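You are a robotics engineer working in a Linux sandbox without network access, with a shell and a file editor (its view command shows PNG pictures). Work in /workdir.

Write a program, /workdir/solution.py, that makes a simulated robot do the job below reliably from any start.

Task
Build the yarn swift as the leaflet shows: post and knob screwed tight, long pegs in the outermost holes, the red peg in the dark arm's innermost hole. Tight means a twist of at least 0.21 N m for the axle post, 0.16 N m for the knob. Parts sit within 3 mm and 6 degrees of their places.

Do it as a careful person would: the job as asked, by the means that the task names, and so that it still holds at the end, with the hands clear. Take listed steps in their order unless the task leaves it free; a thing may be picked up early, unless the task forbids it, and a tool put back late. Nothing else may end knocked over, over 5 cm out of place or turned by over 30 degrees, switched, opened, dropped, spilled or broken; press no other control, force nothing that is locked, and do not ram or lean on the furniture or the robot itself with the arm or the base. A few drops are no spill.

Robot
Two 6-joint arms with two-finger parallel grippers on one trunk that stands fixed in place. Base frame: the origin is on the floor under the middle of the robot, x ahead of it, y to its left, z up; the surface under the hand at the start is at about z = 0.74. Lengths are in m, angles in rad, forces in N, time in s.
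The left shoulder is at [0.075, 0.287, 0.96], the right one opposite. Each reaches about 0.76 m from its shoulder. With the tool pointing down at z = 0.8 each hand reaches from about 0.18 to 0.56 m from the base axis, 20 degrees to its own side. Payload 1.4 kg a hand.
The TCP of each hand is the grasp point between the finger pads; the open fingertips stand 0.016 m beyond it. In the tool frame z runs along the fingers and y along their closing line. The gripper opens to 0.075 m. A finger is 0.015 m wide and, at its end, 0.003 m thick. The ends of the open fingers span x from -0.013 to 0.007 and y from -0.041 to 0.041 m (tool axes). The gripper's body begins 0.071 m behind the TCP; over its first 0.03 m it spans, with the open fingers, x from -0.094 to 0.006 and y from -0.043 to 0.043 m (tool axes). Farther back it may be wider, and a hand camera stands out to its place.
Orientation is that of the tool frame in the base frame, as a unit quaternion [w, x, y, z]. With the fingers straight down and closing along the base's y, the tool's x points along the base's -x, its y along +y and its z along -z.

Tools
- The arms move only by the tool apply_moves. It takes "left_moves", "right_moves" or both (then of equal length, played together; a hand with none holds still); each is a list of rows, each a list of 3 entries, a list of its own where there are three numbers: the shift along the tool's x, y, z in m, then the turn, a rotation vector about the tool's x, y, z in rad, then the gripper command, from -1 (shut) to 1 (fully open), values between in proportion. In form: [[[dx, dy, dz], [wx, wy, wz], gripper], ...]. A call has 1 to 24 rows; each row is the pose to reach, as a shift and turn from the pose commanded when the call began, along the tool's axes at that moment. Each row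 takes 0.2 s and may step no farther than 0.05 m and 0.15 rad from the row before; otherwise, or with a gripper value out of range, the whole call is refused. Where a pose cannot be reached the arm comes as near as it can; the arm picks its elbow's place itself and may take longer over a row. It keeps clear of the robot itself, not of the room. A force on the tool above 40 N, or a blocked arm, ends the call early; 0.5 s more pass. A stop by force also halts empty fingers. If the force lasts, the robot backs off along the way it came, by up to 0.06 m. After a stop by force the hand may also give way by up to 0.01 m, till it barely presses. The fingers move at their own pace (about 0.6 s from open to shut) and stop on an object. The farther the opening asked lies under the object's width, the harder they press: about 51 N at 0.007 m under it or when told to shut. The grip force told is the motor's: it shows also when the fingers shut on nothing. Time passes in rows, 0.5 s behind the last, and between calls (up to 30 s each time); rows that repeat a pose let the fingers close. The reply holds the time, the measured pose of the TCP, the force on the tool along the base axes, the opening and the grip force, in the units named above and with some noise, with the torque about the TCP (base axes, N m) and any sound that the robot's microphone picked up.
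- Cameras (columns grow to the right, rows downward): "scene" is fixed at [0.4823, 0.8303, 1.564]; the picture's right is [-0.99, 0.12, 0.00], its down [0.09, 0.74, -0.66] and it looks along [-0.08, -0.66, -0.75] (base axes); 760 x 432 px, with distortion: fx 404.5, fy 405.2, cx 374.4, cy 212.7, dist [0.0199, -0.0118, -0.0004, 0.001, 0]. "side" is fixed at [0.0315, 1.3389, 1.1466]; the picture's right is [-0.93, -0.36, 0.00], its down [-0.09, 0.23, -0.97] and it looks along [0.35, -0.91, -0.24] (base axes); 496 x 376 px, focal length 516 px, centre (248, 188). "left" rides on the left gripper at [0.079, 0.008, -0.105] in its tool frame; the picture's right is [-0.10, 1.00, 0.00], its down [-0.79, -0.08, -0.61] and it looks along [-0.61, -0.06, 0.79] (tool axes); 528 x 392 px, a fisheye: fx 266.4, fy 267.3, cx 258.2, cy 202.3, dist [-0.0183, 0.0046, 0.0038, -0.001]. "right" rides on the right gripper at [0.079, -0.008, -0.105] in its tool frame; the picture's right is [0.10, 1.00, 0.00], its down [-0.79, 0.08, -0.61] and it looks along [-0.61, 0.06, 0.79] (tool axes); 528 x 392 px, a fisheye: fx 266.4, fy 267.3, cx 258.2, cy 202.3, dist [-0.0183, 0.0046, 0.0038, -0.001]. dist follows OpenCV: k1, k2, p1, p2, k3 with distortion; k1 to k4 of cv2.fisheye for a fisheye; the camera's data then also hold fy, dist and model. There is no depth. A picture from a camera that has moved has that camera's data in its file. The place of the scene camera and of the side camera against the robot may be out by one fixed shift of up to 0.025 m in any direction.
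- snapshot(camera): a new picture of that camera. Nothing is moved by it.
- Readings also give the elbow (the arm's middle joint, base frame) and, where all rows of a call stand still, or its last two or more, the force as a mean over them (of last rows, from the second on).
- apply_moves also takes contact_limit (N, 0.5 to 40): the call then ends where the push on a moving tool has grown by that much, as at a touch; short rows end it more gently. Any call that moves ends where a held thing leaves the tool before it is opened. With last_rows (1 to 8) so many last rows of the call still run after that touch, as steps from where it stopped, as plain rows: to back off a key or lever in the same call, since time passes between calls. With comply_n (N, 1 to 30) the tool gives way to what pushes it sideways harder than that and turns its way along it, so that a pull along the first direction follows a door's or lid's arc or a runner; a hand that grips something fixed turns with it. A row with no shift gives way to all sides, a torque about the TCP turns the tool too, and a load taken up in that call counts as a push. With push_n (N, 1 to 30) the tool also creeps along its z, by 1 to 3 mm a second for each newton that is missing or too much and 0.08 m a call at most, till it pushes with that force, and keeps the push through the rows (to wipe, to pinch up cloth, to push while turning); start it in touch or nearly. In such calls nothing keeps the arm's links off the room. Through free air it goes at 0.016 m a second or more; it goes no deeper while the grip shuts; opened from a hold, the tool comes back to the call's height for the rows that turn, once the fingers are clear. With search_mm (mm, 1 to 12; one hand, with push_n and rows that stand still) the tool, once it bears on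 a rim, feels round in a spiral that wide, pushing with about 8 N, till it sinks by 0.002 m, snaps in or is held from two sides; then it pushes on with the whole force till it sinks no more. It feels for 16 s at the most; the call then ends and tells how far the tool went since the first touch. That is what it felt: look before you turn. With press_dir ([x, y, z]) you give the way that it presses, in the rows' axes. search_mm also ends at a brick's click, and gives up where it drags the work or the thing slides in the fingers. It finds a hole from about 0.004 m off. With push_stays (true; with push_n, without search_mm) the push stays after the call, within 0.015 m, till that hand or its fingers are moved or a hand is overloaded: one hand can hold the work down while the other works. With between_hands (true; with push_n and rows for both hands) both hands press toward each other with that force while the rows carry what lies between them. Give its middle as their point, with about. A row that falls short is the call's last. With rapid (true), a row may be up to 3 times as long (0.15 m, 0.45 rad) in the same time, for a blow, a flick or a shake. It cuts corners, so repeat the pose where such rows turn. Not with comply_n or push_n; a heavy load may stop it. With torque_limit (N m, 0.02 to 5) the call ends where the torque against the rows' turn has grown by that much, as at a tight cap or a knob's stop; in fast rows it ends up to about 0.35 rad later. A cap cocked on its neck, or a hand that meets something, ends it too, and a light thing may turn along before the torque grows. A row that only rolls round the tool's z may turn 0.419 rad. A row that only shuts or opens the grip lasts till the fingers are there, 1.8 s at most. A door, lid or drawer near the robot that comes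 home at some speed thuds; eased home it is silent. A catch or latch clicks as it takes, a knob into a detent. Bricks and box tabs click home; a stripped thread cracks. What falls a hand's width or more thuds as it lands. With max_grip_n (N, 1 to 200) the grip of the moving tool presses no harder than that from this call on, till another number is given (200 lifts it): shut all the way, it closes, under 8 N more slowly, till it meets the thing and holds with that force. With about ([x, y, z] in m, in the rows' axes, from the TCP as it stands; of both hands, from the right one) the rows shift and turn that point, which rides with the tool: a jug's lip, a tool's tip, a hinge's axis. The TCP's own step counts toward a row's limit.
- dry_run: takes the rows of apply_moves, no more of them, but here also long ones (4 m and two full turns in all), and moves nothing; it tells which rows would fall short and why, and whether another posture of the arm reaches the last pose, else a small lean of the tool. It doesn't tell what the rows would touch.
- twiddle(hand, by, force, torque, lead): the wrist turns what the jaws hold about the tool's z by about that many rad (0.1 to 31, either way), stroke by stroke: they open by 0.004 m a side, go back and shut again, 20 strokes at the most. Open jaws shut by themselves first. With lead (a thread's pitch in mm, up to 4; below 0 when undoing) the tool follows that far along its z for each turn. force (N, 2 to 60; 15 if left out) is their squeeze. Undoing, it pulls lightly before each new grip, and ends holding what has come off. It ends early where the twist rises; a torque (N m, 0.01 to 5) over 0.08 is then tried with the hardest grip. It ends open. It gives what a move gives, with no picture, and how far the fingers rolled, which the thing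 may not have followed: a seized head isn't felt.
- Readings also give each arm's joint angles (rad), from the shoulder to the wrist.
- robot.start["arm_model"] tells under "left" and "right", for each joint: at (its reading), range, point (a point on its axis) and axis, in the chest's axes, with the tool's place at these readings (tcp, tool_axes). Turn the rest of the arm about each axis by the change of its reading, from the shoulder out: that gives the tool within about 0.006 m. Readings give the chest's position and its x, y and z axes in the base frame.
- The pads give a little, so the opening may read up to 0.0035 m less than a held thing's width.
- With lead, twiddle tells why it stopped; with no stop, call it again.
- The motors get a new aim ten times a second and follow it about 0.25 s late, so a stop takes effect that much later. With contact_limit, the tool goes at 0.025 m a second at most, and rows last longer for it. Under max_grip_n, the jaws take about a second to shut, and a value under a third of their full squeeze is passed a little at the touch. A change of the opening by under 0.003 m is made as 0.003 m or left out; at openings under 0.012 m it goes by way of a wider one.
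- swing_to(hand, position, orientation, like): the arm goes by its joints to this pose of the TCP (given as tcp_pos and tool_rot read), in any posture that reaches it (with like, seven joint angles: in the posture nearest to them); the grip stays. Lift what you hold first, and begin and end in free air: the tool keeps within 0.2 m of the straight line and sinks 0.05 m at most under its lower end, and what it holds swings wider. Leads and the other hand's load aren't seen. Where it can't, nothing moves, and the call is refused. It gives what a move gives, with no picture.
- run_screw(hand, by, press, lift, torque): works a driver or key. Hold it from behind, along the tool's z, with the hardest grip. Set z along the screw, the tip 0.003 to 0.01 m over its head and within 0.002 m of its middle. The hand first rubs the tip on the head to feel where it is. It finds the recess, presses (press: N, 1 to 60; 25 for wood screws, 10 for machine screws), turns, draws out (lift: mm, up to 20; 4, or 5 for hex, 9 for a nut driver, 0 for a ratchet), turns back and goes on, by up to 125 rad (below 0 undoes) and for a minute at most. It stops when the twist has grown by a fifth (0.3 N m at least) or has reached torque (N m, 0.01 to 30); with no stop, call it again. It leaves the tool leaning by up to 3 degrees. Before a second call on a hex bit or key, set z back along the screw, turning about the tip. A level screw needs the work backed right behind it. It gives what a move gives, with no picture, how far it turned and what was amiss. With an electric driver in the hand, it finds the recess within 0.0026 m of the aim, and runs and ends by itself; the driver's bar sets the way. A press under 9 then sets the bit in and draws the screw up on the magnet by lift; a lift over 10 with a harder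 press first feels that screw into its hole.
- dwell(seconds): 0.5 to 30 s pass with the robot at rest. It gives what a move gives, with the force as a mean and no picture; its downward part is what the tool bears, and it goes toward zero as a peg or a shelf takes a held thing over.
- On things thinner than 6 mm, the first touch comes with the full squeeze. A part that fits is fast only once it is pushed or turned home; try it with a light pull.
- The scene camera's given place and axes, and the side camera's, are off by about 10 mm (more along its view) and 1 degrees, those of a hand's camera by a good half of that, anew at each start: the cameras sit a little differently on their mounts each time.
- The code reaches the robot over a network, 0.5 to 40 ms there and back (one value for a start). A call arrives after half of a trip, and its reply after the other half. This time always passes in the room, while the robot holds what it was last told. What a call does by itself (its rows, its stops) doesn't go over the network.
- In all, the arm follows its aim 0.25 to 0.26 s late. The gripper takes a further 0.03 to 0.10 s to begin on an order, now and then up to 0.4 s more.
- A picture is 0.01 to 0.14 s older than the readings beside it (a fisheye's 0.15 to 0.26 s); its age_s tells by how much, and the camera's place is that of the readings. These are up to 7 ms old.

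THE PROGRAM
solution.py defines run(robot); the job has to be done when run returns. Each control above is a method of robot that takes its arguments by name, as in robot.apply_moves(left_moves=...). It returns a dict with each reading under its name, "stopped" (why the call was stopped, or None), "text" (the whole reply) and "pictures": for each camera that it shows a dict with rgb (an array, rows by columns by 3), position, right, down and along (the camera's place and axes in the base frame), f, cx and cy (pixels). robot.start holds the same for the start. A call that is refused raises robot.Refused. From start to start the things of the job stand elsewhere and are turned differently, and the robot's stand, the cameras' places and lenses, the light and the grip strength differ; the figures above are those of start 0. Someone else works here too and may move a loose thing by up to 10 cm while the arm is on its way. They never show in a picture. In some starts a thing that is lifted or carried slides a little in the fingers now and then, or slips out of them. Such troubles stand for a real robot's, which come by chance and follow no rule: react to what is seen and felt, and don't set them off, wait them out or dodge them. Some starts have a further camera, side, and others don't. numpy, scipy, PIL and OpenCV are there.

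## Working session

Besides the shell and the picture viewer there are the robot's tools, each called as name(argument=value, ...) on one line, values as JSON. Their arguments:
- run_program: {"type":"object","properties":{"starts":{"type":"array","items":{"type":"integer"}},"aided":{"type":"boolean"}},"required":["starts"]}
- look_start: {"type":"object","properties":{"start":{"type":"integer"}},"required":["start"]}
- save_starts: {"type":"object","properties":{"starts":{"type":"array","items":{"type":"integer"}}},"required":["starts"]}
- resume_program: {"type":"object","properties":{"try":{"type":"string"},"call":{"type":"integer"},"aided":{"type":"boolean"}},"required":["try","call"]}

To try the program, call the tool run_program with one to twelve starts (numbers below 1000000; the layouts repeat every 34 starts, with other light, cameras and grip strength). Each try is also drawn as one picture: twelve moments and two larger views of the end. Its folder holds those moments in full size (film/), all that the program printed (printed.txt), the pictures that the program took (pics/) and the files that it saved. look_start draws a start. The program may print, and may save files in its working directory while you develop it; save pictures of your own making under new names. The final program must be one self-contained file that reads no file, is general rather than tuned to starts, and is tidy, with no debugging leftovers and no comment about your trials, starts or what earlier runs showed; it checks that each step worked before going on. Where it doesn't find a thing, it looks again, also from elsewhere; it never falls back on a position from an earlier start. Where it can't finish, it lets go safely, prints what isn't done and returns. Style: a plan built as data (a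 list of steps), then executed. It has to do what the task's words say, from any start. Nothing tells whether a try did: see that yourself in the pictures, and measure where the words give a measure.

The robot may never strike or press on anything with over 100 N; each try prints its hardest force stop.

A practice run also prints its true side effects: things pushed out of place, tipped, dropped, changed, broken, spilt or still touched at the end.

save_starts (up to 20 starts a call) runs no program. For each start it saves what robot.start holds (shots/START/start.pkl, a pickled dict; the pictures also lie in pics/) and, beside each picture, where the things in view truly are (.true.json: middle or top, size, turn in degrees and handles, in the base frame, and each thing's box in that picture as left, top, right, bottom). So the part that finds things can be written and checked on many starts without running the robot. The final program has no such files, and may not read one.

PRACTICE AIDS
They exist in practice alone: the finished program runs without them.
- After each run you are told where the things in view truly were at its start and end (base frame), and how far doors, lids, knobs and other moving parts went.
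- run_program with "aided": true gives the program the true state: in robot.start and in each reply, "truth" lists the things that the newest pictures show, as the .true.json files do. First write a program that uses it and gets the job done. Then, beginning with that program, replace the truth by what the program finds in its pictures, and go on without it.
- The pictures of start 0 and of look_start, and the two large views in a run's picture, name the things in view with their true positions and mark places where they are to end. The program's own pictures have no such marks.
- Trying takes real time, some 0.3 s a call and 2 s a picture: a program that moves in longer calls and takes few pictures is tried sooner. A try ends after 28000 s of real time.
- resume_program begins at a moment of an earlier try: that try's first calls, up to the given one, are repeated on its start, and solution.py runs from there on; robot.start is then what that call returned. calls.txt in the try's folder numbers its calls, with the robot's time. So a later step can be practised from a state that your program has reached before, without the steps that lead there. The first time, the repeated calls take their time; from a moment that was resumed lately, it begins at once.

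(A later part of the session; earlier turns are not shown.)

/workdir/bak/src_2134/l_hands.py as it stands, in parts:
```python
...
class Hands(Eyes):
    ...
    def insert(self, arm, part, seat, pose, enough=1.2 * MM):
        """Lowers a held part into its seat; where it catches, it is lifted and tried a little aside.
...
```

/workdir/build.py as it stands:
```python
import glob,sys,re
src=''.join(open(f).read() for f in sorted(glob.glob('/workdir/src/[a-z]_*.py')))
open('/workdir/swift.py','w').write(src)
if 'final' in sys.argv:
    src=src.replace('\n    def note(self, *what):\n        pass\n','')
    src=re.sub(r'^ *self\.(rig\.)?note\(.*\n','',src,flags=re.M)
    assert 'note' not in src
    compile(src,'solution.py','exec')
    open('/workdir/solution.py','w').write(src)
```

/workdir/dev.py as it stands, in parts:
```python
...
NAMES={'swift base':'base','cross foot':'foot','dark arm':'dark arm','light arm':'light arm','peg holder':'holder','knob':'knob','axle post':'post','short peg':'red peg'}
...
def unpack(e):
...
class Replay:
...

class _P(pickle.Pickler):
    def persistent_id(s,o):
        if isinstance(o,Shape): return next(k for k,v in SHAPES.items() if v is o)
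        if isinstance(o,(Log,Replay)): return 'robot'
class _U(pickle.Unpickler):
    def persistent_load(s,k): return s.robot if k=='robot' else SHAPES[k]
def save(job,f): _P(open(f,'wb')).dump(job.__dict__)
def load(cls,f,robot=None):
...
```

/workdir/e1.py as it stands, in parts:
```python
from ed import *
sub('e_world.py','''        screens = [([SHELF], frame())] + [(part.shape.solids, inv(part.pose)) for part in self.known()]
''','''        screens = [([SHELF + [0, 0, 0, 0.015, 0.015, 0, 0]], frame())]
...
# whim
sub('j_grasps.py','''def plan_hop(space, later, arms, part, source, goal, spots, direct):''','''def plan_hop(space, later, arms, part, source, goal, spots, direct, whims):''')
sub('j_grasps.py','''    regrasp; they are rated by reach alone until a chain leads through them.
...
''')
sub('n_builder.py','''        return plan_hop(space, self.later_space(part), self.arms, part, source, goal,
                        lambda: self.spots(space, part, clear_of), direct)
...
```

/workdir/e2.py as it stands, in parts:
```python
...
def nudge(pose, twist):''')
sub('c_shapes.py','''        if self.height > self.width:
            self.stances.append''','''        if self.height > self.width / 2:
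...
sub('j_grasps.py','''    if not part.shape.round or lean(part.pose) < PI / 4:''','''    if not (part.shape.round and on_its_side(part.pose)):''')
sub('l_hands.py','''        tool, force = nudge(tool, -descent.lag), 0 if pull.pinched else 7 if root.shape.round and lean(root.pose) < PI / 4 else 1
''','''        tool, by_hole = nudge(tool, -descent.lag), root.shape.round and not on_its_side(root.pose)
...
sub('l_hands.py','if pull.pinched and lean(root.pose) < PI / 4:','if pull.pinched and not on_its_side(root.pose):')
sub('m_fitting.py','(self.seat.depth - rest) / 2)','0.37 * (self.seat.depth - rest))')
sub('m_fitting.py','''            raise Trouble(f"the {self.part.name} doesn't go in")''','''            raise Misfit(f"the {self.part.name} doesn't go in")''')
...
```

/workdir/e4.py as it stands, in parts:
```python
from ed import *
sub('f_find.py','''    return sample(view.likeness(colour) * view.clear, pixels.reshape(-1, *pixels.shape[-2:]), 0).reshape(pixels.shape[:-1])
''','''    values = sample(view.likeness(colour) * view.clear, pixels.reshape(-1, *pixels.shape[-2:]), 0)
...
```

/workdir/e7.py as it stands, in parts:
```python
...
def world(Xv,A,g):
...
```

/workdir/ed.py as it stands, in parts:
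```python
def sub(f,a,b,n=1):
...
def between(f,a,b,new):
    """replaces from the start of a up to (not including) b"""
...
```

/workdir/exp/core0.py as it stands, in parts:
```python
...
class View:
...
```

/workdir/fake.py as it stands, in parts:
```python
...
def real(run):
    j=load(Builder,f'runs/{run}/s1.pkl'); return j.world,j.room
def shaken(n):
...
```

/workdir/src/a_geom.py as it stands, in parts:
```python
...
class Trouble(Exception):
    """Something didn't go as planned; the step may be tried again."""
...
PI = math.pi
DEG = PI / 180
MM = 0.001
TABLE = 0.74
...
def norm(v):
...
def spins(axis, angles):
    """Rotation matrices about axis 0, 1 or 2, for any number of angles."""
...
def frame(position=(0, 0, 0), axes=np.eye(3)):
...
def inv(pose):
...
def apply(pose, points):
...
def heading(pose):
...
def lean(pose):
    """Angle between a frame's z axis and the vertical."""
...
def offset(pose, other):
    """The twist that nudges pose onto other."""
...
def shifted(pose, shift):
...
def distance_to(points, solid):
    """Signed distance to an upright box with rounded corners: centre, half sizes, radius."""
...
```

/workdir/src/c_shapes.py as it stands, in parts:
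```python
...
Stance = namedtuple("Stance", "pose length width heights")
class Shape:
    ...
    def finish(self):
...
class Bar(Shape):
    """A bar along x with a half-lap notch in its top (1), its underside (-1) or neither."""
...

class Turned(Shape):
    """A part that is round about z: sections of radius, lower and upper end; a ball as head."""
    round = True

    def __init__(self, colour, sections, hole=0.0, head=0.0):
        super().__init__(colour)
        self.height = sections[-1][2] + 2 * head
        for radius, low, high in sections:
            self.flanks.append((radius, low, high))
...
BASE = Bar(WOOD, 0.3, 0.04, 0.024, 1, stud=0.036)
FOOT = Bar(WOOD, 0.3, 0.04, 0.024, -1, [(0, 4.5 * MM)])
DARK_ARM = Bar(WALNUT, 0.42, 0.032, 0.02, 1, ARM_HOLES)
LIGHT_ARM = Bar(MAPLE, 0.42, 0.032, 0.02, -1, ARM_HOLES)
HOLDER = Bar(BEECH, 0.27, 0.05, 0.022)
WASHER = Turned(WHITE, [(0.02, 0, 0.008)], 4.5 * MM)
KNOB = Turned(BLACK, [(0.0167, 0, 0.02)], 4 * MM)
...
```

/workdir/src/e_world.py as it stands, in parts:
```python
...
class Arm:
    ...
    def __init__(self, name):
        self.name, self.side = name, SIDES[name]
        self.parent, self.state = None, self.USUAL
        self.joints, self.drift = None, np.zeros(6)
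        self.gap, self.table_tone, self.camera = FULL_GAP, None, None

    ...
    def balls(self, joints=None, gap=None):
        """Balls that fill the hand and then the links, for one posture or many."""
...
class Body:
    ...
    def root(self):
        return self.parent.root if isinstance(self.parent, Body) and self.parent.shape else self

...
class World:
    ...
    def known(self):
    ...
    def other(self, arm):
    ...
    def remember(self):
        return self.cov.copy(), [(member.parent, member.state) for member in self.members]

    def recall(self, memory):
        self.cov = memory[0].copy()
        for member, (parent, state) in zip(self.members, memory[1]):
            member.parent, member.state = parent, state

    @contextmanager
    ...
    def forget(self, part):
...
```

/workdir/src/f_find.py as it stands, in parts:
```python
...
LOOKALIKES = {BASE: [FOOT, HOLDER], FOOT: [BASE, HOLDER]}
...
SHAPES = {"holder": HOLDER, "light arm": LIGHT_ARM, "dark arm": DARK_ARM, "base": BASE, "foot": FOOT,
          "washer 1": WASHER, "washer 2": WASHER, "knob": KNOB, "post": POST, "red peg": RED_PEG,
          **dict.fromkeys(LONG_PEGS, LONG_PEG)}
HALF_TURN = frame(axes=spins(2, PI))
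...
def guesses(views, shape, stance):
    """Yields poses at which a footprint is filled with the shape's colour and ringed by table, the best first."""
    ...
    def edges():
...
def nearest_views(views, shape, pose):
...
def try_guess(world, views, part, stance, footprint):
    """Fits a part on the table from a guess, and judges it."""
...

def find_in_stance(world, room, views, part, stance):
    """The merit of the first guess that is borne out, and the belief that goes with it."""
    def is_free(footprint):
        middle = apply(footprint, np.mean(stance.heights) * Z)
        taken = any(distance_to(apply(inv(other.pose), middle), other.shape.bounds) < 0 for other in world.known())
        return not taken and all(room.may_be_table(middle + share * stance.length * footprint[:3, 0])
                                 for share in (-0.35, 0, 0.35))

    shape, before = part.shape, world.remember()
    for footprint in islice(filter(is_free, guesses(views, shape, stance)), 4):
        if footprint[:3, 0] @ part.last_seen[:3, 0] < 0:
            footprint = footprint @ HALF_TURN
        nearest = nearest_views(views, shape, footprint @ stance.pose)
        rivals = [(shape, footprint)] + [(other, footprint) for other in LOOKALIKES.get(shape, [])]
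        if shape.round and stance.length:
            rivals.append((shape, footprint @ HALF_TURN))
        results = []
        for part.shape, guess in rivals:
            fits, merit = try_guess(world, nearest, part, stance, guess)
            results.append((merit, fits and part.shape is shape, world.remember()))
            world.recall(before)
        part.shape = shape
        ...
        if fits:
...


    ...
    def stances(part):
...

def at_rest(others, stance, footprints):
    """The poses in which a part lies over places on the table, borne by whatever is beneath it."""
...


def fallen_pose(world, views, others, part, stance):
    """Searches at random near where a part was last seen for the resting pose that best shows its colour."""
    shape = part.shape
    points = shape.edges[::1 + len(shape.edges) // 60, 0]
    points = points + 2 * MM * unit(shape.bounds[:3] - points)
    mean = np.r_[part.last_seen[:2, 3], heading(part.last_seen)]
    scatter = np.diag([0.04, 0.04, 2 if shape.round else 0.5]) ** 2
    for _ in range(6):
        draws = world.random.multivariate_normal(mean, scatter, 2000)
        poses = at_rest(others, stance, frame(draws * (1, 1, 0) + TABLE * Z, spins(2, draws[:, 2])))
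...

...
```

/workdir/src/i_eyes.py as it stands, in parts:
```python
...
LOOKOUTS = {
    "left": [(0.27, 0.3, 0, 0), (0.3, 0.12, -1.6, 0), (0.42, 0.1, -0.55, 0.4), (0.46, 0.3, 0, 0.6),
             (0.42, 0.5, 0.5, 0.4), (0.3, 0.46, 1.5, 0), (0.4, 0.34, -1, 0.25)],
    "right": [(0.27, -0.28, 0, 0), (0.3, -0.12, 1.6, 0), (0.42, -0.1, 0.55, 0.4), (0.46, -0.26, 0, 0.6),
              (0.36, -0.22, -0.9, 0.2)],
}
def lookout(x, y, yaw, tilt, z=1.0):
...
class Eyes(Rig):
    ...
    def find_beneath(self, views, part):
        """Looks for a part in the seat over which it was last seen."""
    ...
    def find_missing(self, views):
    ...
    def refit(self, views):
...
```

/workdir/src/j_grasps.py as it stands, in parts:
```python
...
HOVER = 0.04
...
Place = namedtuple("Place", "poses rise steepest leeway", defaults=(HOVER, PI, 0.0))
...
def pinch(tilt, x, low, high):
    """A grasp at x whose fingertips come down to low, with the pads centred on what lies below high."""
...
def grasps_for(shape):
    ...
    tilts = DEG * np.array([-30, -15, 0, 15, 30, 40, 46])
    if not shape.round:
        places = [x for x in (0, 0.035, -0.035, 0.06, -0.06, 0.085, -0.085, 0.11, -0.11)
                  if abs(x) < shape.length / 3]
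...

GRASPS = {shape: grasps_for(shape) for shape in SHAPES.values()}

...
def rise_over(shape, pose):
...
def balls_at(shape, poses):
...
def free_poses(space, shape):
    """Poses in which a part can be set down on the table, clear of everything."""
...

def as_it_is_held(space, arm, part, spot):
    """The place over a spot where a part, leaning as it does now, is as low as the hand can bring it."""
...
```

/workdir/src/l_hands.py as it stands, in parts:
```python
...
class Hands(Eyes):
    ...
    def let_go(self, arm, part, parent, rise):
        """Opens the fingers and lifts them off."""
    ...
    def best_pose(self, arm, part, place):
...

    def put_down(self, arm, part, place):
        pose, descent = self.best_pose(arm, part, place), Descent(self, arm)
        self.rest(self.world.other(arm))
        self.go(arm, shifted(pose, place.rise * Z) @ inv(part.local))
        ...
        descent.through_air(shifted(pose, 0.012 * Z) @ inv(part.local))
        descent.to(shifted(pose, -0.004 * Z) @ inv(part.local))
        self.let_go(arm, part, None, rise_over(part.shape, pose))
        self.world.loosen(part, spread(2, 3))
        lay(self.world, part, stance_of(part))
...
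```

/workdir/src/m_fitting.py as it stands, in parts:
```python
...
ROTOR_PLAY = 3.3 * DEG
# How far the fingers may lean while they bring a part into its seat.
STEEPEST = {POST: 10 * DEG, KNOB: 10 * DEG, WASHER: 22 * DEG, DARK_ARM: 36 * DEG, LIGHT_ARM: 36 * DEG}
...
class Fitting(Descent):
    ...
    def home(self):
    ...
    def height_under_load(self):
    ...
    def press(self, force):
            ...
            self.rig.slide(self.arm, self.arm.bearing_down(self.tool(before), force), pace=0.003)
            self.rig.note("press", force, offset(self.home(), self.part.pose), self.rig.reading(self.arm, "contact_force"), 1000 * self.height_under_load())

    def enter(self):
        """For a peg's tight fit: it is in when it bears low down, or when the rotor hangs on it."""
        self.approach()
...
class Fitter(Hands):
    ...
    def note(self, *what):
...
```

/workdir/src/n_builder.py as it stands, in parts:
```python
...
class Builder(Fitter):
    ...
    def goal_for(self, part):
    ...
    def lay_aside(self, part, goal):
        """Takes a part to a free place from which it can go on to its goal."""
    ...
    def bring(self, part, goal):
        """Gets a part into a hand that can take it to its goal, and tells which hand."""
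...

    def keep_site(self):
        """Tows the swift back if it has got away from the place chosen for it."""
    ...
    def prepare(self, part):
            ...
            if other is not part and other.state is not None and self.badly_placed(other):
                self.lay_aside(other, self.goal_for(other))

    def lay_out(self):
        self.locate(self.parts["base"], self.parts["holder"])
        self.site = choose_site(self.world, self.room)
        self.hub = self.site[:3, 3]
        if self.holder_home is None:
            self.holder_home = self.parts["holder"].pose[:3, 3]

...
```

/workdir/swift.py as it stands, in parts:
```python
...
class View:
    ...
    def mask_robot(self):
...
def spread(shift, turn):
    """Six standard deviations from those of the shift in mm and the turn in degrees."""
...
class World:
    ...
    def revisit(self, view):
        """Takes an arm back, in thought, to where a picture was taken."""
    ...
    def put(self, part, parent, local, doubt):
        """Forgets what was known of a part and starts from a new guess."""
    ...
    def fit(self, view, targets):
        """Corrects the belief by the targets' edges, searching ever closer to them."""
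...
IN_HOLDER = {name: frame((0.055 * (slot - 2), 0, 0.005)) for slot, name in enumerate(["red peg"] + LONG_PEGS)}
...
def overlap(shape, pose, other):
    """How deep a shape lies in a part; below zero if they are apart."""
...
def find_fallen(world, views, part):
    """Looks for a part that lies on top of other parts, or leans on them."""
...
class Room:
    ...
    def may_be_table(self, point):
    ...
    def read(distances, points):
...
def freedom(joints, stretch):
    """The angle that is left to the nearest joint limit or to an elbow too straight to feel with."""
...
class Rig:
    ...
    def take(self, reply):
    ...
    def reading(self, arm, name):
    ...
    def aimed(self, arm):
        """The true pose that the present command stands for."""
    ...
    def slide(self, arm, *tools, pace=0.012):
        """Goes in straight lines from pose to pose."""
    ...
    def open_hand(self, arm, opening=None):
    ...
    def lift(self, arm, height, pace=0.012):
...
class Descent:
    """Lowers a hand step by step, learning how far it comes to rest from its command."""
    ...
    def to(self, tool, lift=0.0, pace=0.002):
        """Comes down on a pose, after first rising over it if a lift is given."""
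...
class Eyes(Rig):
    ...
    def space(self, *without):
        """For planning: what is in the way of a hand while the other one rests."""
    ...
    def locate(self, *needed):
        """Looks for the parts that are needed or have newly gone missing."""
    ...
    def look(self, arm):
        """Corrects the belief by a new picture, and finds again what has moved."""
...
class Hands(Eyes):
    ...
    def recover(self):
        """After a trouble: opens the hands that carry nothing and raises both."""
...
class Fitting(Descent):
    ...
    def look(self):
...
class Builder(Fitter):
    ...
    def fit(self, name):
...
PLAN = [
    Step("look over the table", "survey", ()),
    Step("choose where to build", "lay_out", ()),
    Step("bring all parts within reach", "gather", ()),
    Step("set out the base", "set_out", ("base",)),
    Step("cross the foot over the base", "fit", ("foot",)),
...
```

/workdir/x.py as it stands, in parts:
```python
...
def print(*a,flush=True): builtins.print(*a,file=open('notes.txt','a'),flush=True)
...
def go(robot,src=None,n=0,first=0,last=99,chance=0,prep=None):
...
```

```bash
cd /workdir; cat > p40.py <<'E'
from ed import *
sub('c_shapes.py','''class Turned(Shape):''','''class Rolled(Shape):
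    """A bar that lies on another of its long faces: rolled about its length by quarter turns."""
    round = False

    def __init__(self, bar, quarters):
        super().__init__(bar.colour)
        turn = spins(0, quarters * PI / 2)
        self.length, self.width, self.height = np.abs(turn @ [bar.length, bar.width, bar.height])
        move = frame(self.height / 2 * Z, turn) @ frame(-bar.height / 2 * Z)
        self.edges = bar.edges @ turn.T + np.outer([1, 0, 0, 0], move[:3, 3])
        self.solids = np.c_[apply(move, bar.solids[:, :3]), np.abs(bar.solids[:, 3:6] @ turn.T), 0 * bar.solids[:, 6]]
        self.balls = np.c_[apply(move, bar.balls[:, :3]), bar.balls[:, 3]]
        self.stances = self.steady = [Stance(frame(), self.length, self.width, (2 * MM, self.height - 2 * MM))]
        self.finish()


class Turned(Shape):''')
sub('c_shapes.py','''HOLDER = Bar(''','''# How else a bar may land: on its side or on its back. The base's stud keeps it off its back.
ROLLED = {bar: [Rolled(bar, quarters) for quarters in ((1,) if bar is BASE else (1, 2))]
          for bar in (BASE, FOOT, DARK_ARM, LIGHT_ARM)}
HOLDER = Bar(''')
sub('e_world.py','''        self.parent, self.state = None, self.USUAL
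''','''        self.parent, self.state, self.shape = None, self.USUAL, None
''')
sub('e_world.py','''[(member.parent, member.state) for member in self.members]''','''[(member.parent, member.state, member.shape) for member in self.members]''')
sub('e_world.py','''        for member, (parent, state) in zip(self.members, memory[1]):
            member.parent, member.state = parent, state
''','''        for member, remembered in zip(self.members, memory[1]):
            member.parent, member.state, member.shape = remembered
''')
sub('e_world.py','''self.parent.root if isinstance(self.parent, Body) and self.parent.shape else self''','''self.parent.root if self.parent and self.parent.shape else self''')
between('f_find.py','def find_in_stance','def at_rest','''def ways_to_lie(part):
    """The shapes and stances in which a part is looked for; more of them once it has fallen."""
    shape = SHAPES[part.name]
    if not part.has_fallen:
        return [(shape, stance) for stance in shape.stances[:1 if shape is KNOB else None]]
    return [(shape, stance) for shape in [shape, *ROLLED.get(shape, [])] for stance in shape.stances]


def find_in_stance(world, room, views, part, shape, stance):
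    """The merit of the first guess that is borne out, and the belief that goes with it."""
    def is_free(footprint):
        middle = apply(footprint, np.mean(stance.heights) * Z)
        taken = any(distance_to(apply(inv(other.pose), middle), other.shape.bounds) < 0 for other in world.known())
        return not taken and all(room.may_be_table(middle + share * stance.length * footprint[:3, 0])
                                 for share in (-0.35, 0, 0.35))

    before = world.remember()
    for footprint in islice(filter(is_free, guesses(views, shape, stance)), 4):
        if footprint[:3, 0] @ part.last_seen[:3, 0] < 0:
            footprint = footprint @ HALF_TURN
        nearest = nearest_views(views, shape, footprint @ stance.pose)
        rivals = [(shape, footprint)] + [(other, footprint) for other in LOOKALIKES.get(shape, [])]
        if stance.length and (shape.round or shape.height > shape.width):
            rivals.append((shape, footprint @ HALF_TURN))
        results = []
        for part.shape, guess in rivals:
            fits, merit = try_guess(world, nearest, part, stance, guess)
            results.append((merit, fits and part.shape is shape, world.remember()))
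            world.recall(before)
        merit, fits, memory = max(results, key=by_score)
        if fits:
            return merit, memory
    return None


def find(world, room, views, *parts):
    """Looks anywhere on the table for parts whose places aren't known, and takes the one that shows best."""
    found = [result for part in parts for way in ways_to_lie(part)
             if (result := find_in_stance(world, room, views, part, *way))]
    if found:
        world.recall(max(found, key=by_score)[1])
    return bool(found)


''')
sub('j_grasps.py','''    if not shape.round:
        places = [x''','''    if isinstance(shape, Rolled):
        found = [(pinch(tilt, x, shape.height - 0.01, shape.height), -10 * abs(x) - tilt ** 2)
                 for x in (0.045, -0.045, 0.07, -0.07) for tilt in tilts]
    elif not shape.round:
        places = [x''')
sub('j_grasps.py','''for shape in SHAPES.values()}''','''for shape in sum(ROLLED.values(), list(SHAPES.values()))}''')
sub('j_grasps.py','''def as_it_is_held(''','''def tipped_back(space, shape):
    """The place where a rolled bar, set on a long edge, topples onto the face that it lay on a quarter turn before."""
    angle = max(math.atan2(shape.width, shape.height) + 9 * DEG, 45 * DEG)
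    tipped = frame((0, 0, TABLE + 0.009), spins(0, -angle)) @ frame(-shape.width / 2 * Y)
    tipped[1, 3] -= apply(tipped, shape.height / 2 * Z)[1]
    spots = shifted(free_poses(space, shape), -TABLE * Z)
    poses = np.r_[spots, spots @ HALF_TURN] @ tipped
    return Place(poses[balls_at(shape, poses)[..., 0].min(1) > 0.2])


def as_it_is_held(''')
sub('l_hands.py','''    def put_down(self, arm, part, place):
        pose, descent = self.best_pose(arm, part, place), Descent(self, arm)
''','''    def lower_onto(self, arm, part, place, depth):
        """Brings a held part to the best pose of a place, and by some depth beyond it."""
        pose, descent = self.best_pose(arm, part, place), Descent(self, arm)
''')
sub('l_hands.py','''        descent.to(shifted(pose, -0.004 * Z) @ inv(part.local))
        self.let_go(arm, part, None, rise_over(part.shape, pose))
''','''        descent.to(shifted(pose, -depth * Z) @ inv(part.local))

    def put_down(self, arm, part, place):
        self.lower_onto(arm, part, place, 0.004)
        self.let_go(arm, part, None, rise_over(part.shape, part.pose))
''')
sub('n_builder.py','''        for _ in range(6):
            if part.parent in self.arms and firmly''','''        shape = part.shape
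        for _ in range(6):
            if part.shape is not shape:
                raise Trouble(f"the {part.name} has rolled over")
            if part.parent in self.arms and firmly''')
sub('n_builder.py','''    def keep_site(self):''','''    def roll_back(self, bar):
        """Tips a bar that has landed the wrong way up by a quarter turn, and draws the lower finger out."""
        goal = tipped_back(self.space(bar), bar.shape)
        arm = self.bring(bar, goal)
        self.lower_onto(arm, bar, goal, 0.011)
        self.note("tipped", bar.pose[:3, 3], lean(bar.pose) / DEG, self.reading(arm, "contact_force"))
        self.world.forget(bar)
        self.open_hand(arm, bar.shape.width + 0.007)
        self.slide(arm, self.aimed(arm) @ frame(-0.035 * Z), pace=0.003)
        self.lift(arm, HOVER)
        self.locate(bar)

    def keep_site(self):''')
sub('n_builder.py','''                self.lay_aside(other, self.goal_for(other))

''','''                self.lay_aside(other, self.goal_for(other))
        for _ in range(3):
            if isinstance(part.shape, Rolled):
                self.roll_back(part)
        if isinstance(part.shape, Rolled):
            raise Trouble(f"the {part.name} lies the wrong way up")

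''')
sub('m_fitting.py','''self.rig.reading(self.arm, "contact_force"), 1000 * self.height_under_load())
''','''self.rig.reading(self.arm, "contact_force"), 1000 * self.height_under_load())
            if norm(offset(self.home(), self.part.pose)[:2]) > SKID:
                break
''')
sub('m_fitting.py','''# How far the fingers may lean''','''# A pressed peg that reads this far from its hole has skidded; less may be the joints' give.
SKID = 0.019
# How far the fingers may lean''')
E
cat ed.py; python3 p40.py && python3 build.py && python3 - <<'E'
import re
s=open('/workdir/dev.py').read()
s=s.replace("if isinstance(o,Shape): return next(k for k,v in SHAPES.items() if v is o)","if isinstance(o,Shape): return next(k for k,v in ALL.items() if v is o)").replace("if k=='robot' else SHAPES[k]","if k=='robot' else ALL[k]").replace("class _P(","ALL={**SHAPES,**{f'{k}/{i+1}':r for k,v in SHAPES.items() for i,r in enumerate(ROLLED.get(v,[]))}}\ndef sname(p): return next(k for k,v in ALL.items() if v is p.shape)\nArm.shape=None\nclass _P(")
open('/workdir/dev.py','w').write(s)
E
python3 -c "
from dev import *
for k,s in ALL.items():
    if isinstance(s,Rolled): print(k,s.length,s.width,s.height,s.bounds,s.edges[:,0].min(0),s.edges[:,0].max(0))
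"; grep -n "def shifted" -A5 src/a_geom.py
```

```text
def sub(f,a,b,n=1):
    p='/workdir/src/'+f; s=open(p).read(); assert s.count(a)==n,(f,s.count(a),a); open(p,'w').write(s.replace(a,b))
def between(f,a,b,new):
    """replaces from the start of a up to (not including) b"""
    p='/workdir/src/'+f; s=open(p).read(); assert s.count(a)==1,(f,s.count(a),a); i=s.index(a); j=s.index(b,i+1) if b else len(s); open(p,'w').write(s[:i]+new+s[j:])
light arm/1 0.42 0.019999999999999997 0.032 [0.    0.    0.016 0.21  0.01  0.016 0.   ] [-0.21 -0.01  0.  ] [0.21  0.01  0.032]
light arm/2 0.42 0.032 0.019999999999999997 [0.    0.    0.01  0.21  0.016 0.01  0.   ] [-0.21  -0.016 -0.   ] [0.21  0.016 0.02 ]
dark arm/1 0.42 0.019999999999999997 0.032 [0.    0.    0.016 0.21  0.01  0.016 0.   ] [-0.21 -0.01  0.  ] [0.21  0.01  0.032]
dark arm/2 0.42 0.032 0.019999999999999997 [0.    0.    0.01  0.21  0.016 0.01  0.   ] [-0.21  -0.016 -0.   ] [0.21  0.016 0.02 ]
base/1 0.3 0.023999999999999997 0.04 [0.    0.    0.02  0.15  0.024 0.02  0.   ] [-0.15  -0.012  0.   ] [0.15  0.012 0.04 ]
foot/1 0.3 0.023999999999999997 0.04 [0.    0.    0.02  0.15  0.012 0.02  0.   ] [-0.15  -0.012  0.   ] [0.15  0.012 0.04 ]
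foot/2 0.3 0.04 0.023999999999999997 [0.    0.    0.012 0.15  0.02  0.012 0.   ] [-0.15 -0.02 -0.  ] [0.15  0.02  0.024]
111:def shifted(pose, shift):
112-    return frame(pose[..., :3, 3] + shift, pose[..., :3, :3])
113-
114-
115-def turned(pose, point, vector):
116-    """Turn a frame about a point."""
```

```bash
cd /workdir; export OMP_NUM_THREADS=1; cat > t35.py <<'E'
"""t35.py RUN pkl part from to: merits of the ways to lie, view by view"""
from dev import *
run,pk,name,a,b=sys.argv[1:6]; a=int(a); b=int(b)
class J(Builder):
    def note(s,*w): pass
    def picture(s,arm): return View(s.pic,arm,s.world.other(arm))
R=Replay('runs/'+run); j=load(J,f'runs/{run}/{pk}.pkl',R); w=j.world; p=j.parts[name]
e=R.log[a][2]; j.take(e); w.forget(p); p.has_fallen=True
views=[]
for i,(n,k,e) in list(enumerate(R.log))[a+1:b]:
    e=unpack(e)
    if n!='snapshot': j.take(e); continue
    j.pic=e['pictures'][k['camera']]; views.append(j.look(w.arms[k['camera']])); t=time.time()
    for vs in (views[-1:],views):
        out=[]
        for way in ways_to_lie(p):
            r=find_in_stance(w,j.room,vs,p,*way); out.append(r and round(r[0]))
        print(i,len(vs),out,end='   ')
    j.take(j.reply); print(f'{time.time()-t:.1f}s',[(t['centre'],t['yaw'],t['tilt']) for t in e.get('truth',[]) if NAMES.get(t['name'])==name])
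E
ls runs/039_start1{16,25}/log.pkl; python3 t35.py 039_start126 s4 foot 111 128 & python3 t35.py 039_start126 s4 foot 194 227 > /tmp/b; wait; cat /tmp/b
```

```text
114 1 [None, None, 107]   114 1 [None, None, 108]   10.5s [([0.374, 0.018, 0.752], -10.0, 180)]
118 1 [None, None, 107]   118 2 [None, None, 214]   9.7s [([0.374, 0.018, 0.752], -10.0, 180)]
121 1 [None, None, 65]   121 3 [None, None, 278]   13.3s [([0.374, 0.018, 0.752], -10.0, 180)]
123 1 [None, None, 110]   123 4 [None, None, 325]   10.5s [([0.374, 0.018, 0.752], -10.0, 180)]
125 1 [None, None, 90]   125 5 [None, None, 315]   10.6s [([0.374, 0.018, 0.752], -10.0, 180)]
127 1 [None, None, 80]   127 6 [None, None, 279]   13.8s [([0.374, 0.018, 0.752], -10.0, 180)]
197 1 [None, None, 90]   197 1 [None, None, 90]   10.9s [([0.349, 0.287, 0.752], 47.0, 180)]
199 1 [None, None, 104]   199 2 [None, None, 196]   12.9s [([0.349, 0.287, 0.752], 47.0, 180)]
202 1 [None, None, None]   202 3 [None, None, 226]   11.4s [([0.349, 0.287, 0.752], 47.0, 180)]
205 1 [None, None, 101]   205 4 [None, None, 295]   14.1s [([0.349, 0.287, 0.752], 47.0, 180)]
207 1 [None, None, None]   207 5 [None, None, 294]   7.6s [([0.349, 0.287, 0.752], 47.0, 180)]
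210 1 [None, None, None]   210 6 [None, None, 295]   7.7s [([0.349, 0.287, 0.752], 47.0, 180)]
213 1 [None, 19, 73]   213 7 [None, None, 296]   7.9s [([0.349, 0.287, 0.752], 47.0, 180)]
216 1 [None, None, None]   216 8 [None, None, 296]   6.0s [([0.349, 0.287, 0.752], 47.0, 180)]
218 1 [None, None, None]   218 9 [None, None, 296]   4.7s [([0.349, 0.287, 0.752], 47.0, 180)]
220 1 [None, None, None]   220 10 [None, None, 294]   5.1s [([0.349, 0.287, 0.752], 47.0, 180)]
223 1 [None, None, None]   223 11 [None, None, 296]   6.3s [([0.349, 0.287, 0.752], 47.0, 180)]
225 1 [None, None, None]   225 12 [None, None, 295]   4.9s [([0.349, 0.287, 0.752], 47.0, 180)]ls: cannot access 'runs/039_start116/log.pkl': No such file or directory
ls: cannot access 'runs/039_start125/log.pkl': No such file or directory
```

```bash
cd /workdir; export OMP_NUM_THREADS=1; cat > t36.py <<'E'
"""upright bars, taken as fallen, in single survey views"""
from dev import *
class J(Builder):
    def note(s,*w): pass
    def picture(s,arm): return View(s.pic,arm,s.world.other(arm))
for run in sys.argv[1:]:
    R=Replay('runs/'+run); j=load(J,f'runs/{run}/s1.pkl',R); w=j.world; views=[]
    for i,(n,k,e) in list(enumerate(R.log))[1:31]:
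        e=unpack(e)
        if n!='snapshot': j.take(e); continue
        j.pic=e['pictures'][k['camera']]; v=j.picture(w.arms[k['camera']]); w.fit(v,[v.arm]); v.mask_robot(); views.append(v)
    mem=w.remember()
    for name in ('base','foot','dark arm','light arm'):
        p=j.parts[name]; res=[]
        for vi,v in enumerate(views):
            w.recall(mem); w.revisit(v); w.fit(v,w.known()); true=p.pose; w.forget(p); p.has_fallen=True
            rs=[find_in_stance(w,j.room,[v],p,*way) for way in ways_to_lie(p)]
            if any(rs):
                b=max(range(len(rs)),key=lambda i:rs[i][0] if rs[i] else -1e9); w.recall(rs[b][1]); d=norm((p.pose-true)[:3,3])
                if b or d>.01 or any(rs[1:]): res.append(f"{'BAD' if b or d>.01 else ''}{vi}:{[r and round(r[0]) for r in rs]}{round(d*1000) if d>.01 else ''}".replace('None','-').replace(' ',''))
        print(run[4:],name,*res,flush=True)
E
ls runs/03[3-9]*/log.pkl | cut -d/ -f2 | tr '\n' ' '
```

```text
033_start80 033_start81 034_start35 034_start37 034_start38 034_start45 034_start51 035_start101 035_start103 036_start107 037_start107 039_start119 039_start124 039_start126 039_start129 039_start131 
```

```bash
cd /workdir; export OMP_NUM_THREADS=1; (timeout 560 python3 t36.py 039_start119 039_start124 039_start126 > /tmp/a 2>&1 & timeout 560 python3 t36.py 039_start129 039_start131 035_start103 > /tmp/b 2>&1; wait); cat /tmp/a /tmp/b
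```

```text
start119 base
start119 foot 0:[64,21,-] 1:[52,-,38] 2:[88,7,49] 3:[113,-,84] 6:[77,-,58] 7:[46,-,36] 9:[62,-,54] BAD10:[-,-,31]
start119 dark arm 0:[62,-,54] 3:[77,-,47] 4:[100,-,74] 5:[144,-,107]
start119 light arm 0:[82,32,-] 3:[51,-,44] 5:[115,-,87] 9:[54,-,52]
start124 base
start124 foot 0:[84,26,-] 1:[94,-,76] 6:[58,-,58] 8:[95,-,62] 11:[45,11,28]
start124 dark arm 0:[82,-,67] 3:[74,-,44] 4:[66,-,47] 5:[129,-,97] 6:[70,-,51]
start124 light arm 0:[105,33,-] 9:[76,-,63]
start126 base 8:[41,10]
start126 foot 1:[95,-,60]
start126 dark arm BAD0:[-,-,83] 4:[40,-,29] 5:[167,-,130] 9:[69,-,57]
start126 light arm 0:[103,39,83] 3:[52,-,44] 5:[123,-,104] 9:[58,-,57]
start129 base
start129 foot 2:[102,-,72] 3:[95,-,67] 6:[68,-,51] 8:[69,-,55] 9:[68,17,51] 10:[67,-,52]
start129 dark arm 0:[99,-,74] 3:[54,12,46] 4:[68,-,40] 5:[160,28,120] 6:[47,-,39] 9:[77,-,67]
start129 light arm 3:[54,-,43] 5:[107,-,77] BAD9:[53,-,55]
start131 base 2:[37,14] 7:[48,15]
start131 foot 0:[86,23,64] 1:[101,-,68] 6:[70,-,56] 7:[88,-,68]
start131 dark arm 0:[65,-,56] 3:[77,-,50] 4:[105,-,80] 5:[143,-,109] 6:[63,-,51]
start131 light arm 0:[61,-,48] 4:[122,-,91] 5:[84,28,64]
start103 base 0:[74,21] 3:[46,5]
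start103 foot 0:[45,11,36] 1:[92,-,64] 6:[65,-,49] 8:[93,-,66] 9:[109,-,83] 10:[43,-,34] 11:[44,-,37]
start103 dark arm 0:[64,-,55] 3:[66,-,46] BAD4:[-,-,60]79 6:[49,-,33] 9:[74,-,60]
start103 light arm 0:[83,28,-] 5:[94,-,79] 9:[61,-,59]
```

```bash
cd /workdir; export OMP_NUM_THREADS=1; cat > p41.py <<'E'
from ed import *
between('i_eyes.py','    def find_missing','    def survey','''    def find_missing(self, views):
        several = len(views) > 2
        for part in self.parts.values():
            if part.state is None and (part.name not in IN_HOLDER or self.parts["holder"].state is not None):
                # One picture may not tell which way up a bar has landed.
                enough = several or part.shape.round or not part.has_fallen
                found = self.find_beneath(views, part) or enough and find(self.world, self.room, views, part)
                if not found and several and part.last_seen[2, 3] > TABLE + 0.004:
                    find_fallen(self.world, views, part)
        self.take(self.reply)

''')
E
python3 p41.py; python3 build.py; python3 - <<'E'
s=open('/workdir/t36.py').read()
s=s.replace("        for vi,v in enumerate(views):\n            w.recall(mem); w.revisit(v); w.fit(v,w.known()); true=p.pose;","""        st=[lookout(*q) for a in j.arms for q in LOOKOUTS[a.name]]; w.recall(mem); c=p.pose[:3,3]; rg=np.random.default_rng(1)
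        for vi in range(4):
            spot=c+rg.normal(0,.1,3)*[1,1,0]; vs=[views[i] for i in np.argsort([norm(apply(q,(-.18,0,.24))-spot) for q in st])[:3]]
            w.recall(mem); j.refit(vs); true=p.pose;""").replace("j.room,[v],p","j.room,vs,p").replace("if b or d>.01 or any(rs[1:]): res","if 1: res")
open('/workdir/t37.py','w').write(s)
E
(timeout 570 python3 t37.py 039_start119 039_start124 039_start126 > /tmp/a 2>&1 & timeout 570 python3 t37.py 039_start129 039_start131 035_start103 > /tmp/b 2>&1; wait); cat /tmp/a /tmp/b
```

```text
start119 base 0:[205,-] 1:[199,-] 2:[199,-] 3:[239,-]
start119 foot 0:[253,-10,187] 1:[171,-19,130] 2:[254,-11,186] 3:[252,-10,186]
start119 dark arm 0:[306,-,236] 1:[305,-,235] 2:[306,-,236] 3:[306,-,235]
start119 light arm 0:[303,-,221] 1:[304,-,221] 2:[304,-,221] 3:[303,-,221]
start124 base 0:[244,-] 1:[267,-] 2:[267,-] 3:[245,-]
start124 foot 0:[248,-,197] 1:[248,-,197] 2:[247,-,196] 3:[248,-,197]
start124 dark arm 0:[278,-,211] 1:[275,-,213] 2:[275,-,213] 3:[222,-,159]
start124 light arm 0:[311,-,-] 1:[311,-,-] 2:[311,-,-] 3:[310,-,-]
start126 base 0:[224,-] 1:[224,-] 2:[224,-] 3:[224,-]
start126 foot 0:[229,-,148] 1:[239,-,154] 2:[229,-,147] 3:[228,-,148]
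start126 dark arm 0:[317,-,238] 1:[317,-,239] 2:[317,-,239] 3:[317,-,240]
start126 light arm 0:[370,-7,293] 1:[370,-8,294] 2:[369,-5,293] 3:[368,-5,295]
start129 base 0:[222,-] 1:[116,-] 2:[221,-] 3:[223,-]
start129 foot 0:[231,36,169] 1:[172,20,138] 2:[172,20,139] 3:[238,39,173]
start129 dark arm 0:[326,-,234] 1:[325,-,235] 2:[323,-,234] 3:[324,-,235]
start129 light arm 0:[277,-,191] 1:[276,-,192] 2:[277,-,190] 3:[276,-,191]
start131 base 0:[196,-] 1:[194,-] 2:[194,-] 3:[196,-]
start131 foot 0:[226,-23,166] 1:[256,-,178] 2:[240,-,169] 3:[240,-,170]
start131 dark arm 0:[312,-,243] 1:[312,-,243] 2:[313,-,243] 3:[313,-,243]
start131 light arm 0:[269,87,202] 1:[269,90,203] 2:[268,88,202] 3:[268,85,204]
start103 base 0:[208,-] 1:[183,-] 2:[182,-] 3:[240,-]
start103 foot 0:[219,-,167] 1:[250,-,178] 2:[250,-,178] 3:[261,-,186]
start103 dark arm 0:[266,-,215] 1:[268,-,211] 2:[266,-,214] 3:[267,-,214]
start103 light arm 0:[290,-19,225] 1:[290,-18,224] 2:[289,-19,225] 3:[290,-21,226]
```

```bash
cd /workdir; cmp solution.py bak/final_038.py && echo "solution = validated build"; diff -rq src bak/src_038; grep -n "enough = several" src/i_eyes.py; cat fake.py; tail -c 500 mc.py
```

```text
solution = validated build
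Files src/c_shapes.py and bak/src_038/c_shapes.py differ
Files src/e_world.py and bak/src_038/e_world.py differ
Files src/f_find.py and bak/src_038/f_find.py differ
Files src/i_eyes.py and bak/src_038/i_eyes.py differ
Files src/j_grasps.py and bak/src_038/j_grasps.py differ
Files src/l_hands.py and bak/src_038/l_hands.py differ
Files src/m_fitting.py and bak/src_038/m_fitting.py differ
Files src/n_builder.py and bak/src_038/n_builder.py differ
60:                enough = several or part.shape.round or not part.has_fallen
"""kinematic dry run of the whole plan on a layout's truth"""
from t7 import *
import traceback
def real(run):
    j=load(Builder,f'runs/{run}/s1.pkl'); return j.world,j.room
def shaken(n):
    """layout n%100; n//100 seeds the errors of the stands"""
    w,room=fake(n%100)
    if n>=100:
        r=np.random.default_rng(n); d=np.r_[r.normal(0,.009,2),0]; e=np.r_[r.normal(0,.007,2),r.normal(0,.002),0,0,0]
        for p in w.parts.values():
            if p.parent is None: p.state=shifted(p.state,d)
        room.table=np.roll(room.table,np.round(d[:2]/CELL).astype(int),(0,1)); room.map_edges(w.known())
        for a in w.arms.values():
            st=a.state.copy(); st[0]+=e*a.side+r.normal(0,1,6)*spread(0,.3); st[1]+=r.normal(0,1,6)*spread(5,2.5); a.state=st; w.move_arm(a,a.joints_for(lookout(*RESTS[a.name]))[0])
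    return w,room
def arg(a): return int(a) if a.isdigit() else a
class Fake(Builder):
    def __init__(s,start,verbose=False):
        s.world,s.room=shaken(start) if isinstance(start,int) else real(start); s.arms,s.parts=list(s.world.arms.values()),s.world.parts
        s.aims,s.openings,s.shut={},dict.fromkeys(s.arms,FULL_GAP),set(); s.site,s.holes,s.sought,s.holder_home=None,{},[],None; s.seats={'outermost':OUTER_SEATS}; s.setbacks=0; s.v=verbose; s.log=[]; s.reply={}; s.worst=1
        for a in s.arms: s.resync(a)
    def survey(s): pass
    def find_inner_hole(s): s.seats['innermost']=INNER_SEATS[:1]
    def drag(s,u): p=u.part; s.pd=dragged(p,None if u.pinched else apply(p.pose@u.touch,FINGERTIP),u.shift)[-1]; s.swing(u); super().drag(u)
    def swing(s,u):
        p=u.part
        if u.pinched and lean(p.pose)>PI/4:
            t=p.pose@u.touch; y=t[:3,1]; a=p.pose[:3,2]; k=wrap(math.atan2(y[1],y[0])-math.atan2(a[1],a[0])-PI/2,PI); s.pd=shifted(turned(p.pose,apply(t,.005*Z),k*Z),u.shift)
    def find_missing(s,views):
        for p in s.parts.values():
            if p.state is None: p.state=s.pd
    def note(s,*w):
        if w[0] in('hop','aside','sweep','holes','drag'): s.log.append(w)
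        if s.v and w[0] not in('lower','press','seat','down','dragged'): print(*w)
    def reading(s,a,n): return np.zeros(3)
    def look(s,a): return None
    def verdict(s,v,p): return True
    def confirm(s,p,seat):
        t=heading(inv(seat.local)@p.local); p.state=seat.local@frame(axes=spins(2,0 if p.shape.round else t-wrap(t,PI)))
    def grips(s,a,p): return True
    def stroke(s,a,p,seat,span,w): s.log.append(('span',round(float(span),1))); return True
    def send(s,a,aims,**o):
        j,st=backward(a.side,aims); steps=inv(np.r_[[s.aims[a]],aims[:-1]])@aims
        assert norm(steps[:,:3,3]).max()<.05 and norm(rotvec(steps)).max()<.15,'step'
        if freedom(j,st).min()<-.02: s.log.append(('LIMIT',freedom(j,st).min().round(2),traceback.extract_stack()[-3].name,traceback.extract_stack()[-4].name))
        s.world.move_arm(a,j[-1]); s.aims[a]=aims[-1]; p=s.world.held_by(a); a.gap=(p.shape.width if p else .03) if a in s.shut else s.openings[a]; return True
def press(s,force): s.rig.slide(s.arm,s.tool(0))
Fitting.bearing=lambda s:10
Fitting.press=press
def one(st,verbose=False):
    t=time.time(); j=Fake(st,verbose); ok='ok'
    for step in PLAN:
        try: getattr(j,step.action)(*step.arguments)
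        except Trouble as e:
            ok=f'FAIL {step.text}: {e}'
            if verbose: traceback.print_exc()
            break
    c=lambda k:sum(w[0]==k for w in j.log)
    print(st,f'{time.time()-t:.0f}s site',j.site[:2,3].round(2),round(heading(j.site)/DEG),'hops',c('hop'),'aside',c('aside'),'drag',c('drag'),'sweeps',c('sweep'),'span',[w[1] for w in j.log if w[0]=='span'],'holes',[float(w[1][-1]) for w in j.log if w[0]=='holes'],[w for w in j.log if w[0]=='LIMIT'][:2],ok,flush=True)
    return j
if __name__=='__main__':
    if len(sys.argv)==2: one(arg(sys.argv[1]),True)
    else:
        from multiprocessing import Pool
        def f(s): one(s)
        Pool(2).map(f,[arg(a) for a in sys.argv[1:]] or range(34),1)
e,pose,spread(1,1)); save(k,f'mc/{name[:4]}{n}_{len(out)}.pkl')
            print(n,len(out),c[:2].round(3),round(heading(pose@inv(stance.pose))/DEG),'hub',hub[:2].round(2),'holder',k.parts['holder'].pose[:2,3].round(2),res,out[-1][3],flush=True)
    return out
if __name__=='__main__':
    from multiprocessing import Pool
    res=sum(Pool(2).map(f,[int(a) for a in sys.argv[4:]] or range(0,34,3),1),[])
    print(sum(r[2]=='ok' for r in res),'of',len(res),'drags',sum('drag' in r[3] for r in res))
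```

```bash
cd /workdir; export OMP_NUM_THREADS=1; cat > mc3.py <<'E'
"""mc3.py STEP NAME quarters nsamples [layouts]: a bar lands rolled near its way; the step is played kinematically"""
from fake import *
import io,os
from dev import _P,_U
step,name,Q,N=int(sys.argv[1]),sys.argv[2],int(sys.argv[3]),int(sys.argv[4])
class F(Fake):
    def lower_onto(s,arm,part,place,depth):
        super().lower_onto(arm,part,place,depth)
        if depth>.01:
            s.log.append(('tip',arm.name,np.round(arm.pose[:3,3],2).tolist(),round(float(freedom(arm.joints,0.)),2)))
            c=apply(part.pose,part.shape.height/2*Z); s.pd=frame((*c[:2],TABLE),spins(2,heading(part.pose)))
            chain=[SHAPES[part.name]]+ROLLED[SHAPES[part.name]]; s.next=chain[chain.index(part.shape)-1]
    next=None
    def find_missing(s,views):
        for p in s.parts.values():
            if p.state is None:
                p.state=s.pd
                if s.next: p.shape,s.next=s.next,None
def clone(j):
    b=io.BytesIO(); _P(b).dump(j.__dict__); b.seek(0); k=F.__new__(F); k.__dict__.update(_U(b).load()); return k
def f(n):
    j=F(n); r=np.random.default_rng(n); out=[]
    try:
        for st in PLAN[:step]: getattr(j,st.action)(*st.arguments)
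    except Trouble as e: return []
    p0=j.parts[name].pose; hub=j.site[:3,3]
    for tries in range(3000):
        if len(out)>=N: break
        k=clone(j); p=k.parts[name]; p.shape=ROLLED[p.shape][Q-1]; p.has_fallen=True
        c=p0[:3,3]+(hub-p0[:3,3])*r.uniform(0,.6)+r.normal(0,.03,3); c[2]=TABLE
        pose=frame(c,spins(2,heading(p0)+r.normal(0,.4)+PI*r.integers(2)))
        if any(overlap(p.shape,pose,o)>0 for o in k.world.known() if o is not p) or k.room.read(k.room.inland,balls_at(p.shape,pose)).min()<.005: continue
        k.world.put(p,None,pose,spread(1,1)); k.log=[]; t=time.time(); res='ok'
        try: getattr(k,PLAN[step].action)(*PLAN[step].arguments)
        except Trouble as e: res=str(e)
        out.append(res)
        if res!='ok' or os.environ.get('V'): print(n,c[:2].round(2),round(heading(pose)/DEG),res,f'{time.time()-t:.0f}s',[w if w[0] in('tip','LIMIT') else w[0] for w in k.log],flush=True)
    return out
if __name__=='__main__':
    from multiprocessing import Pool
    res=sum(Pool(2).map(f,[int(a) for a in sys.argv[5:]] or range(0,34,3),1),[])
    print(name,Q,res.count('ok'),'of',len(res))
E
V=1 timeout 550 python3 mc3.py 4 foot 2 1 2>&1 | cut -c1-220 | tail -20
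```

```text
3 [0.32 0.09] 87 ok 4s ['hop', ('tip', 'left', [0.39, -0.01, 0.77], 0.36), 'hop', ('tip', 'left', [0.39, -0.13, 0.78], 0.33), 'hop', 'hop']
0 [0.3  0.11] -101 ok 5s ['hop', ('tip', 'left', [0.5, -0.06, 0.77], 0.5), 'hop', ('tip', 'right', [0.34, -0.16, 0.78], 0.55), 'hop']
6 [ 0.48 -0.01] -159 ok 7s ['hop', ('tip', 'right', [0.51, -0.26, 0.77], 0.33), 'hop', ('tip', 'right', [0.44, 0.0, 0.78], 0.4), 'hop']
9 [0.44 0.12] 173 ok 7s ['hop', ('tip', 'left', [0.51, -0.2, 0.77], 0.29), 'hop', ('tip', 'right', [0.34, -0.3, 0.78], 0.3), 'hop', 'hop']
12 [0.31 0.24] 112 ok 5s ['hop', ('tip', 'left', [0.53, 0.19, 0.77], 0.51), 'hop', ('tip', 'left', [0.34, 0.68, 0.78], 0.37), 'hop']
15 [ 0.47 -0.05] -17 ok 7s ['hop', ('tip', 'right', [0.37, -0.2, 0.77], 0.35), 'hop', ('tip', 'right', [0.33, 0.07, 0.78], 0.31), 'hop']
18 [ 0.41 -0.06] -114 ok 7s ['hop', ('tip', 'right', [0.44, -0.04, 0.77], 0.41), 'hop', ('tip', 'right', [0.44, -0.04, 0.78], 0.32), 'hop']
21 [0.58 0.02] -57 ok 9s ['hop', ('tip', 'left', [0.44, 0.58, 0.77], 0.44), 'hop', ('tip', 'left', [0.31, 0.56, 0.78], 0.33), 'hop']
24 [0.4  0.02] 171 ok 7s ['hop', ('tip', 'left', [0.51, 0.01, 0.77], 0.55), 'hop', ('tip', 'right', [0.49, -0.11, 0.78], 0.55), 'hop']
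30 [ 0.44 -0.13] -11 ok 4s ['hop', ('tip', 'right', [0.38, -0.1, 0.77], 0.39), 'hop', ('tip', 'right', [0.34, -0.1, 0.78], 0.55), 'hop']
27 [0.55 0.2 ] 135 ok 10s ['hop', ('tip', 'left', [0.37, -0.31, 0.77], 0.55), 'hop', ('tip', 'right', [0.38, -0.29, 0.78], 0.51), 'hop', 'hop']
33 [ 0.46 -0.13] -167 ok 5s ['hop', ('tip', 'right', [0.53, -0.04, 0.77], 0.36), 'hop', ('tip', 'left', [0.37, -0.06, 0.78], 0.53), 'hop']
foot 2 12 of 12
```

```bash
cd /workdir; cat > solution.py <<'E'
import sys; sys.path.insert(0,'/workdir')
from x import *
def prep(j):
    p=j.parts['foot']; j.world.forget(p); p.has_fallen=True; j.recover()
def run(robot): go(robot,'039_start126/s4',111,first=4,last=5,prep=prep)
E
sed -n 108,114p runs/039_start126/calls.txt | cut -c1-150
```

```text
108 254.6 s apply_moves
109 256.7 s apply_moves
110 256.7 s snapshot
111 260.3 s apply_moves
112 261.8 s apply_moves
113 264.7 s apply_moves
114 264.7 s snapshot
```

resume_program(try="039_start126", call=111, aided=true)

```text
start 126: the program ran to its end; ended at 682 s after 182 calls; force stops 0; side effects: none; picture: runs/040_start126/film.png
truly, at the start (base frame, m): swift base middle [0.428, 0.174, 0.758], turned -180.0 degrees; cross foot middle [0.295, 0.031, 0.752], turned -1.0 degrees; glide washer middle [0.379, -0.254, 0.744], turned -148.0 degrees; glide washer middle [0.447, 0.265, 0.744], turned 139.0 degrees; dark arm middle [0.348, 0.462, 0.75], turned 4.0 degrees; light arm middle [0.444, 0.614, 0.75], turned -21.0 degrees; long peg middle [0.262, -0.156, 0.803], turned -88.0 degrees; long peg middle [0.317, -0.154, 0.803], turned -88.0 degrees; long peg middle [0.372, -0.153, 0.803], turned -88.0 degrees; long peg middle [0.427, -0.151, 0.803], turned -88.0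 degrees; short peg middle [0.207, -0.158, 0.779], turned -88.0 degrees; axle post middle [0.273, -0.055, 0.755], turned 137.0 degrees; knob middle [0.228, 0.127, 0.75], turned -78.0 degrees; peg holder middle [0.317, -0.154, 0.751], turned -88.0 degrees
truly, at the end (base frame, m): swift base middle [0.397, 0.241, 0.758], turned -134.0 degrees; cross foot middle [0.397, 0.241, 0.752], turned -44.0 degrees; glide washer middle [0.379, -0.254, 0.744], turned -148.0 degrees; glide washer middle [0.276, 0.525, 0.744], turned 139.0 degrees; dark arm middle [0.387, 0.464, 0.75], turned 3.0 degrees; light arm middle [0.444, 0.614, 0.75], turned -21.0 degrees; long peg middle [0.263, -0.153, 0.803], turned -85.0 degrees; long peg middle [0.318, -0.148, 0.803], turned -85.0 degrees; long peg middle [0.372, -0.144, 0.803], turned -86.0 degrees; long peg middle [0.427, -0.139, 0.804], turned -87.0 degrees; short peg middle [0.208, -0.157, 0.779], turned -85.0 degrees; axle post middle [0.273, -0.055, 0.755], turned 137.0 degrees; knob middle [0.274, 0.604, 0.75], turned 146.0 degrees; leaflet middle [0.699, 0.245, 0.873], turned -91.0 degrees; peg holder middle [0.318, -0.148, 0.751], turned -85.0 degrees
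END calls 293 real 331s cpu 65s ['199 the foot lies the wrong way up'] 1 False
```

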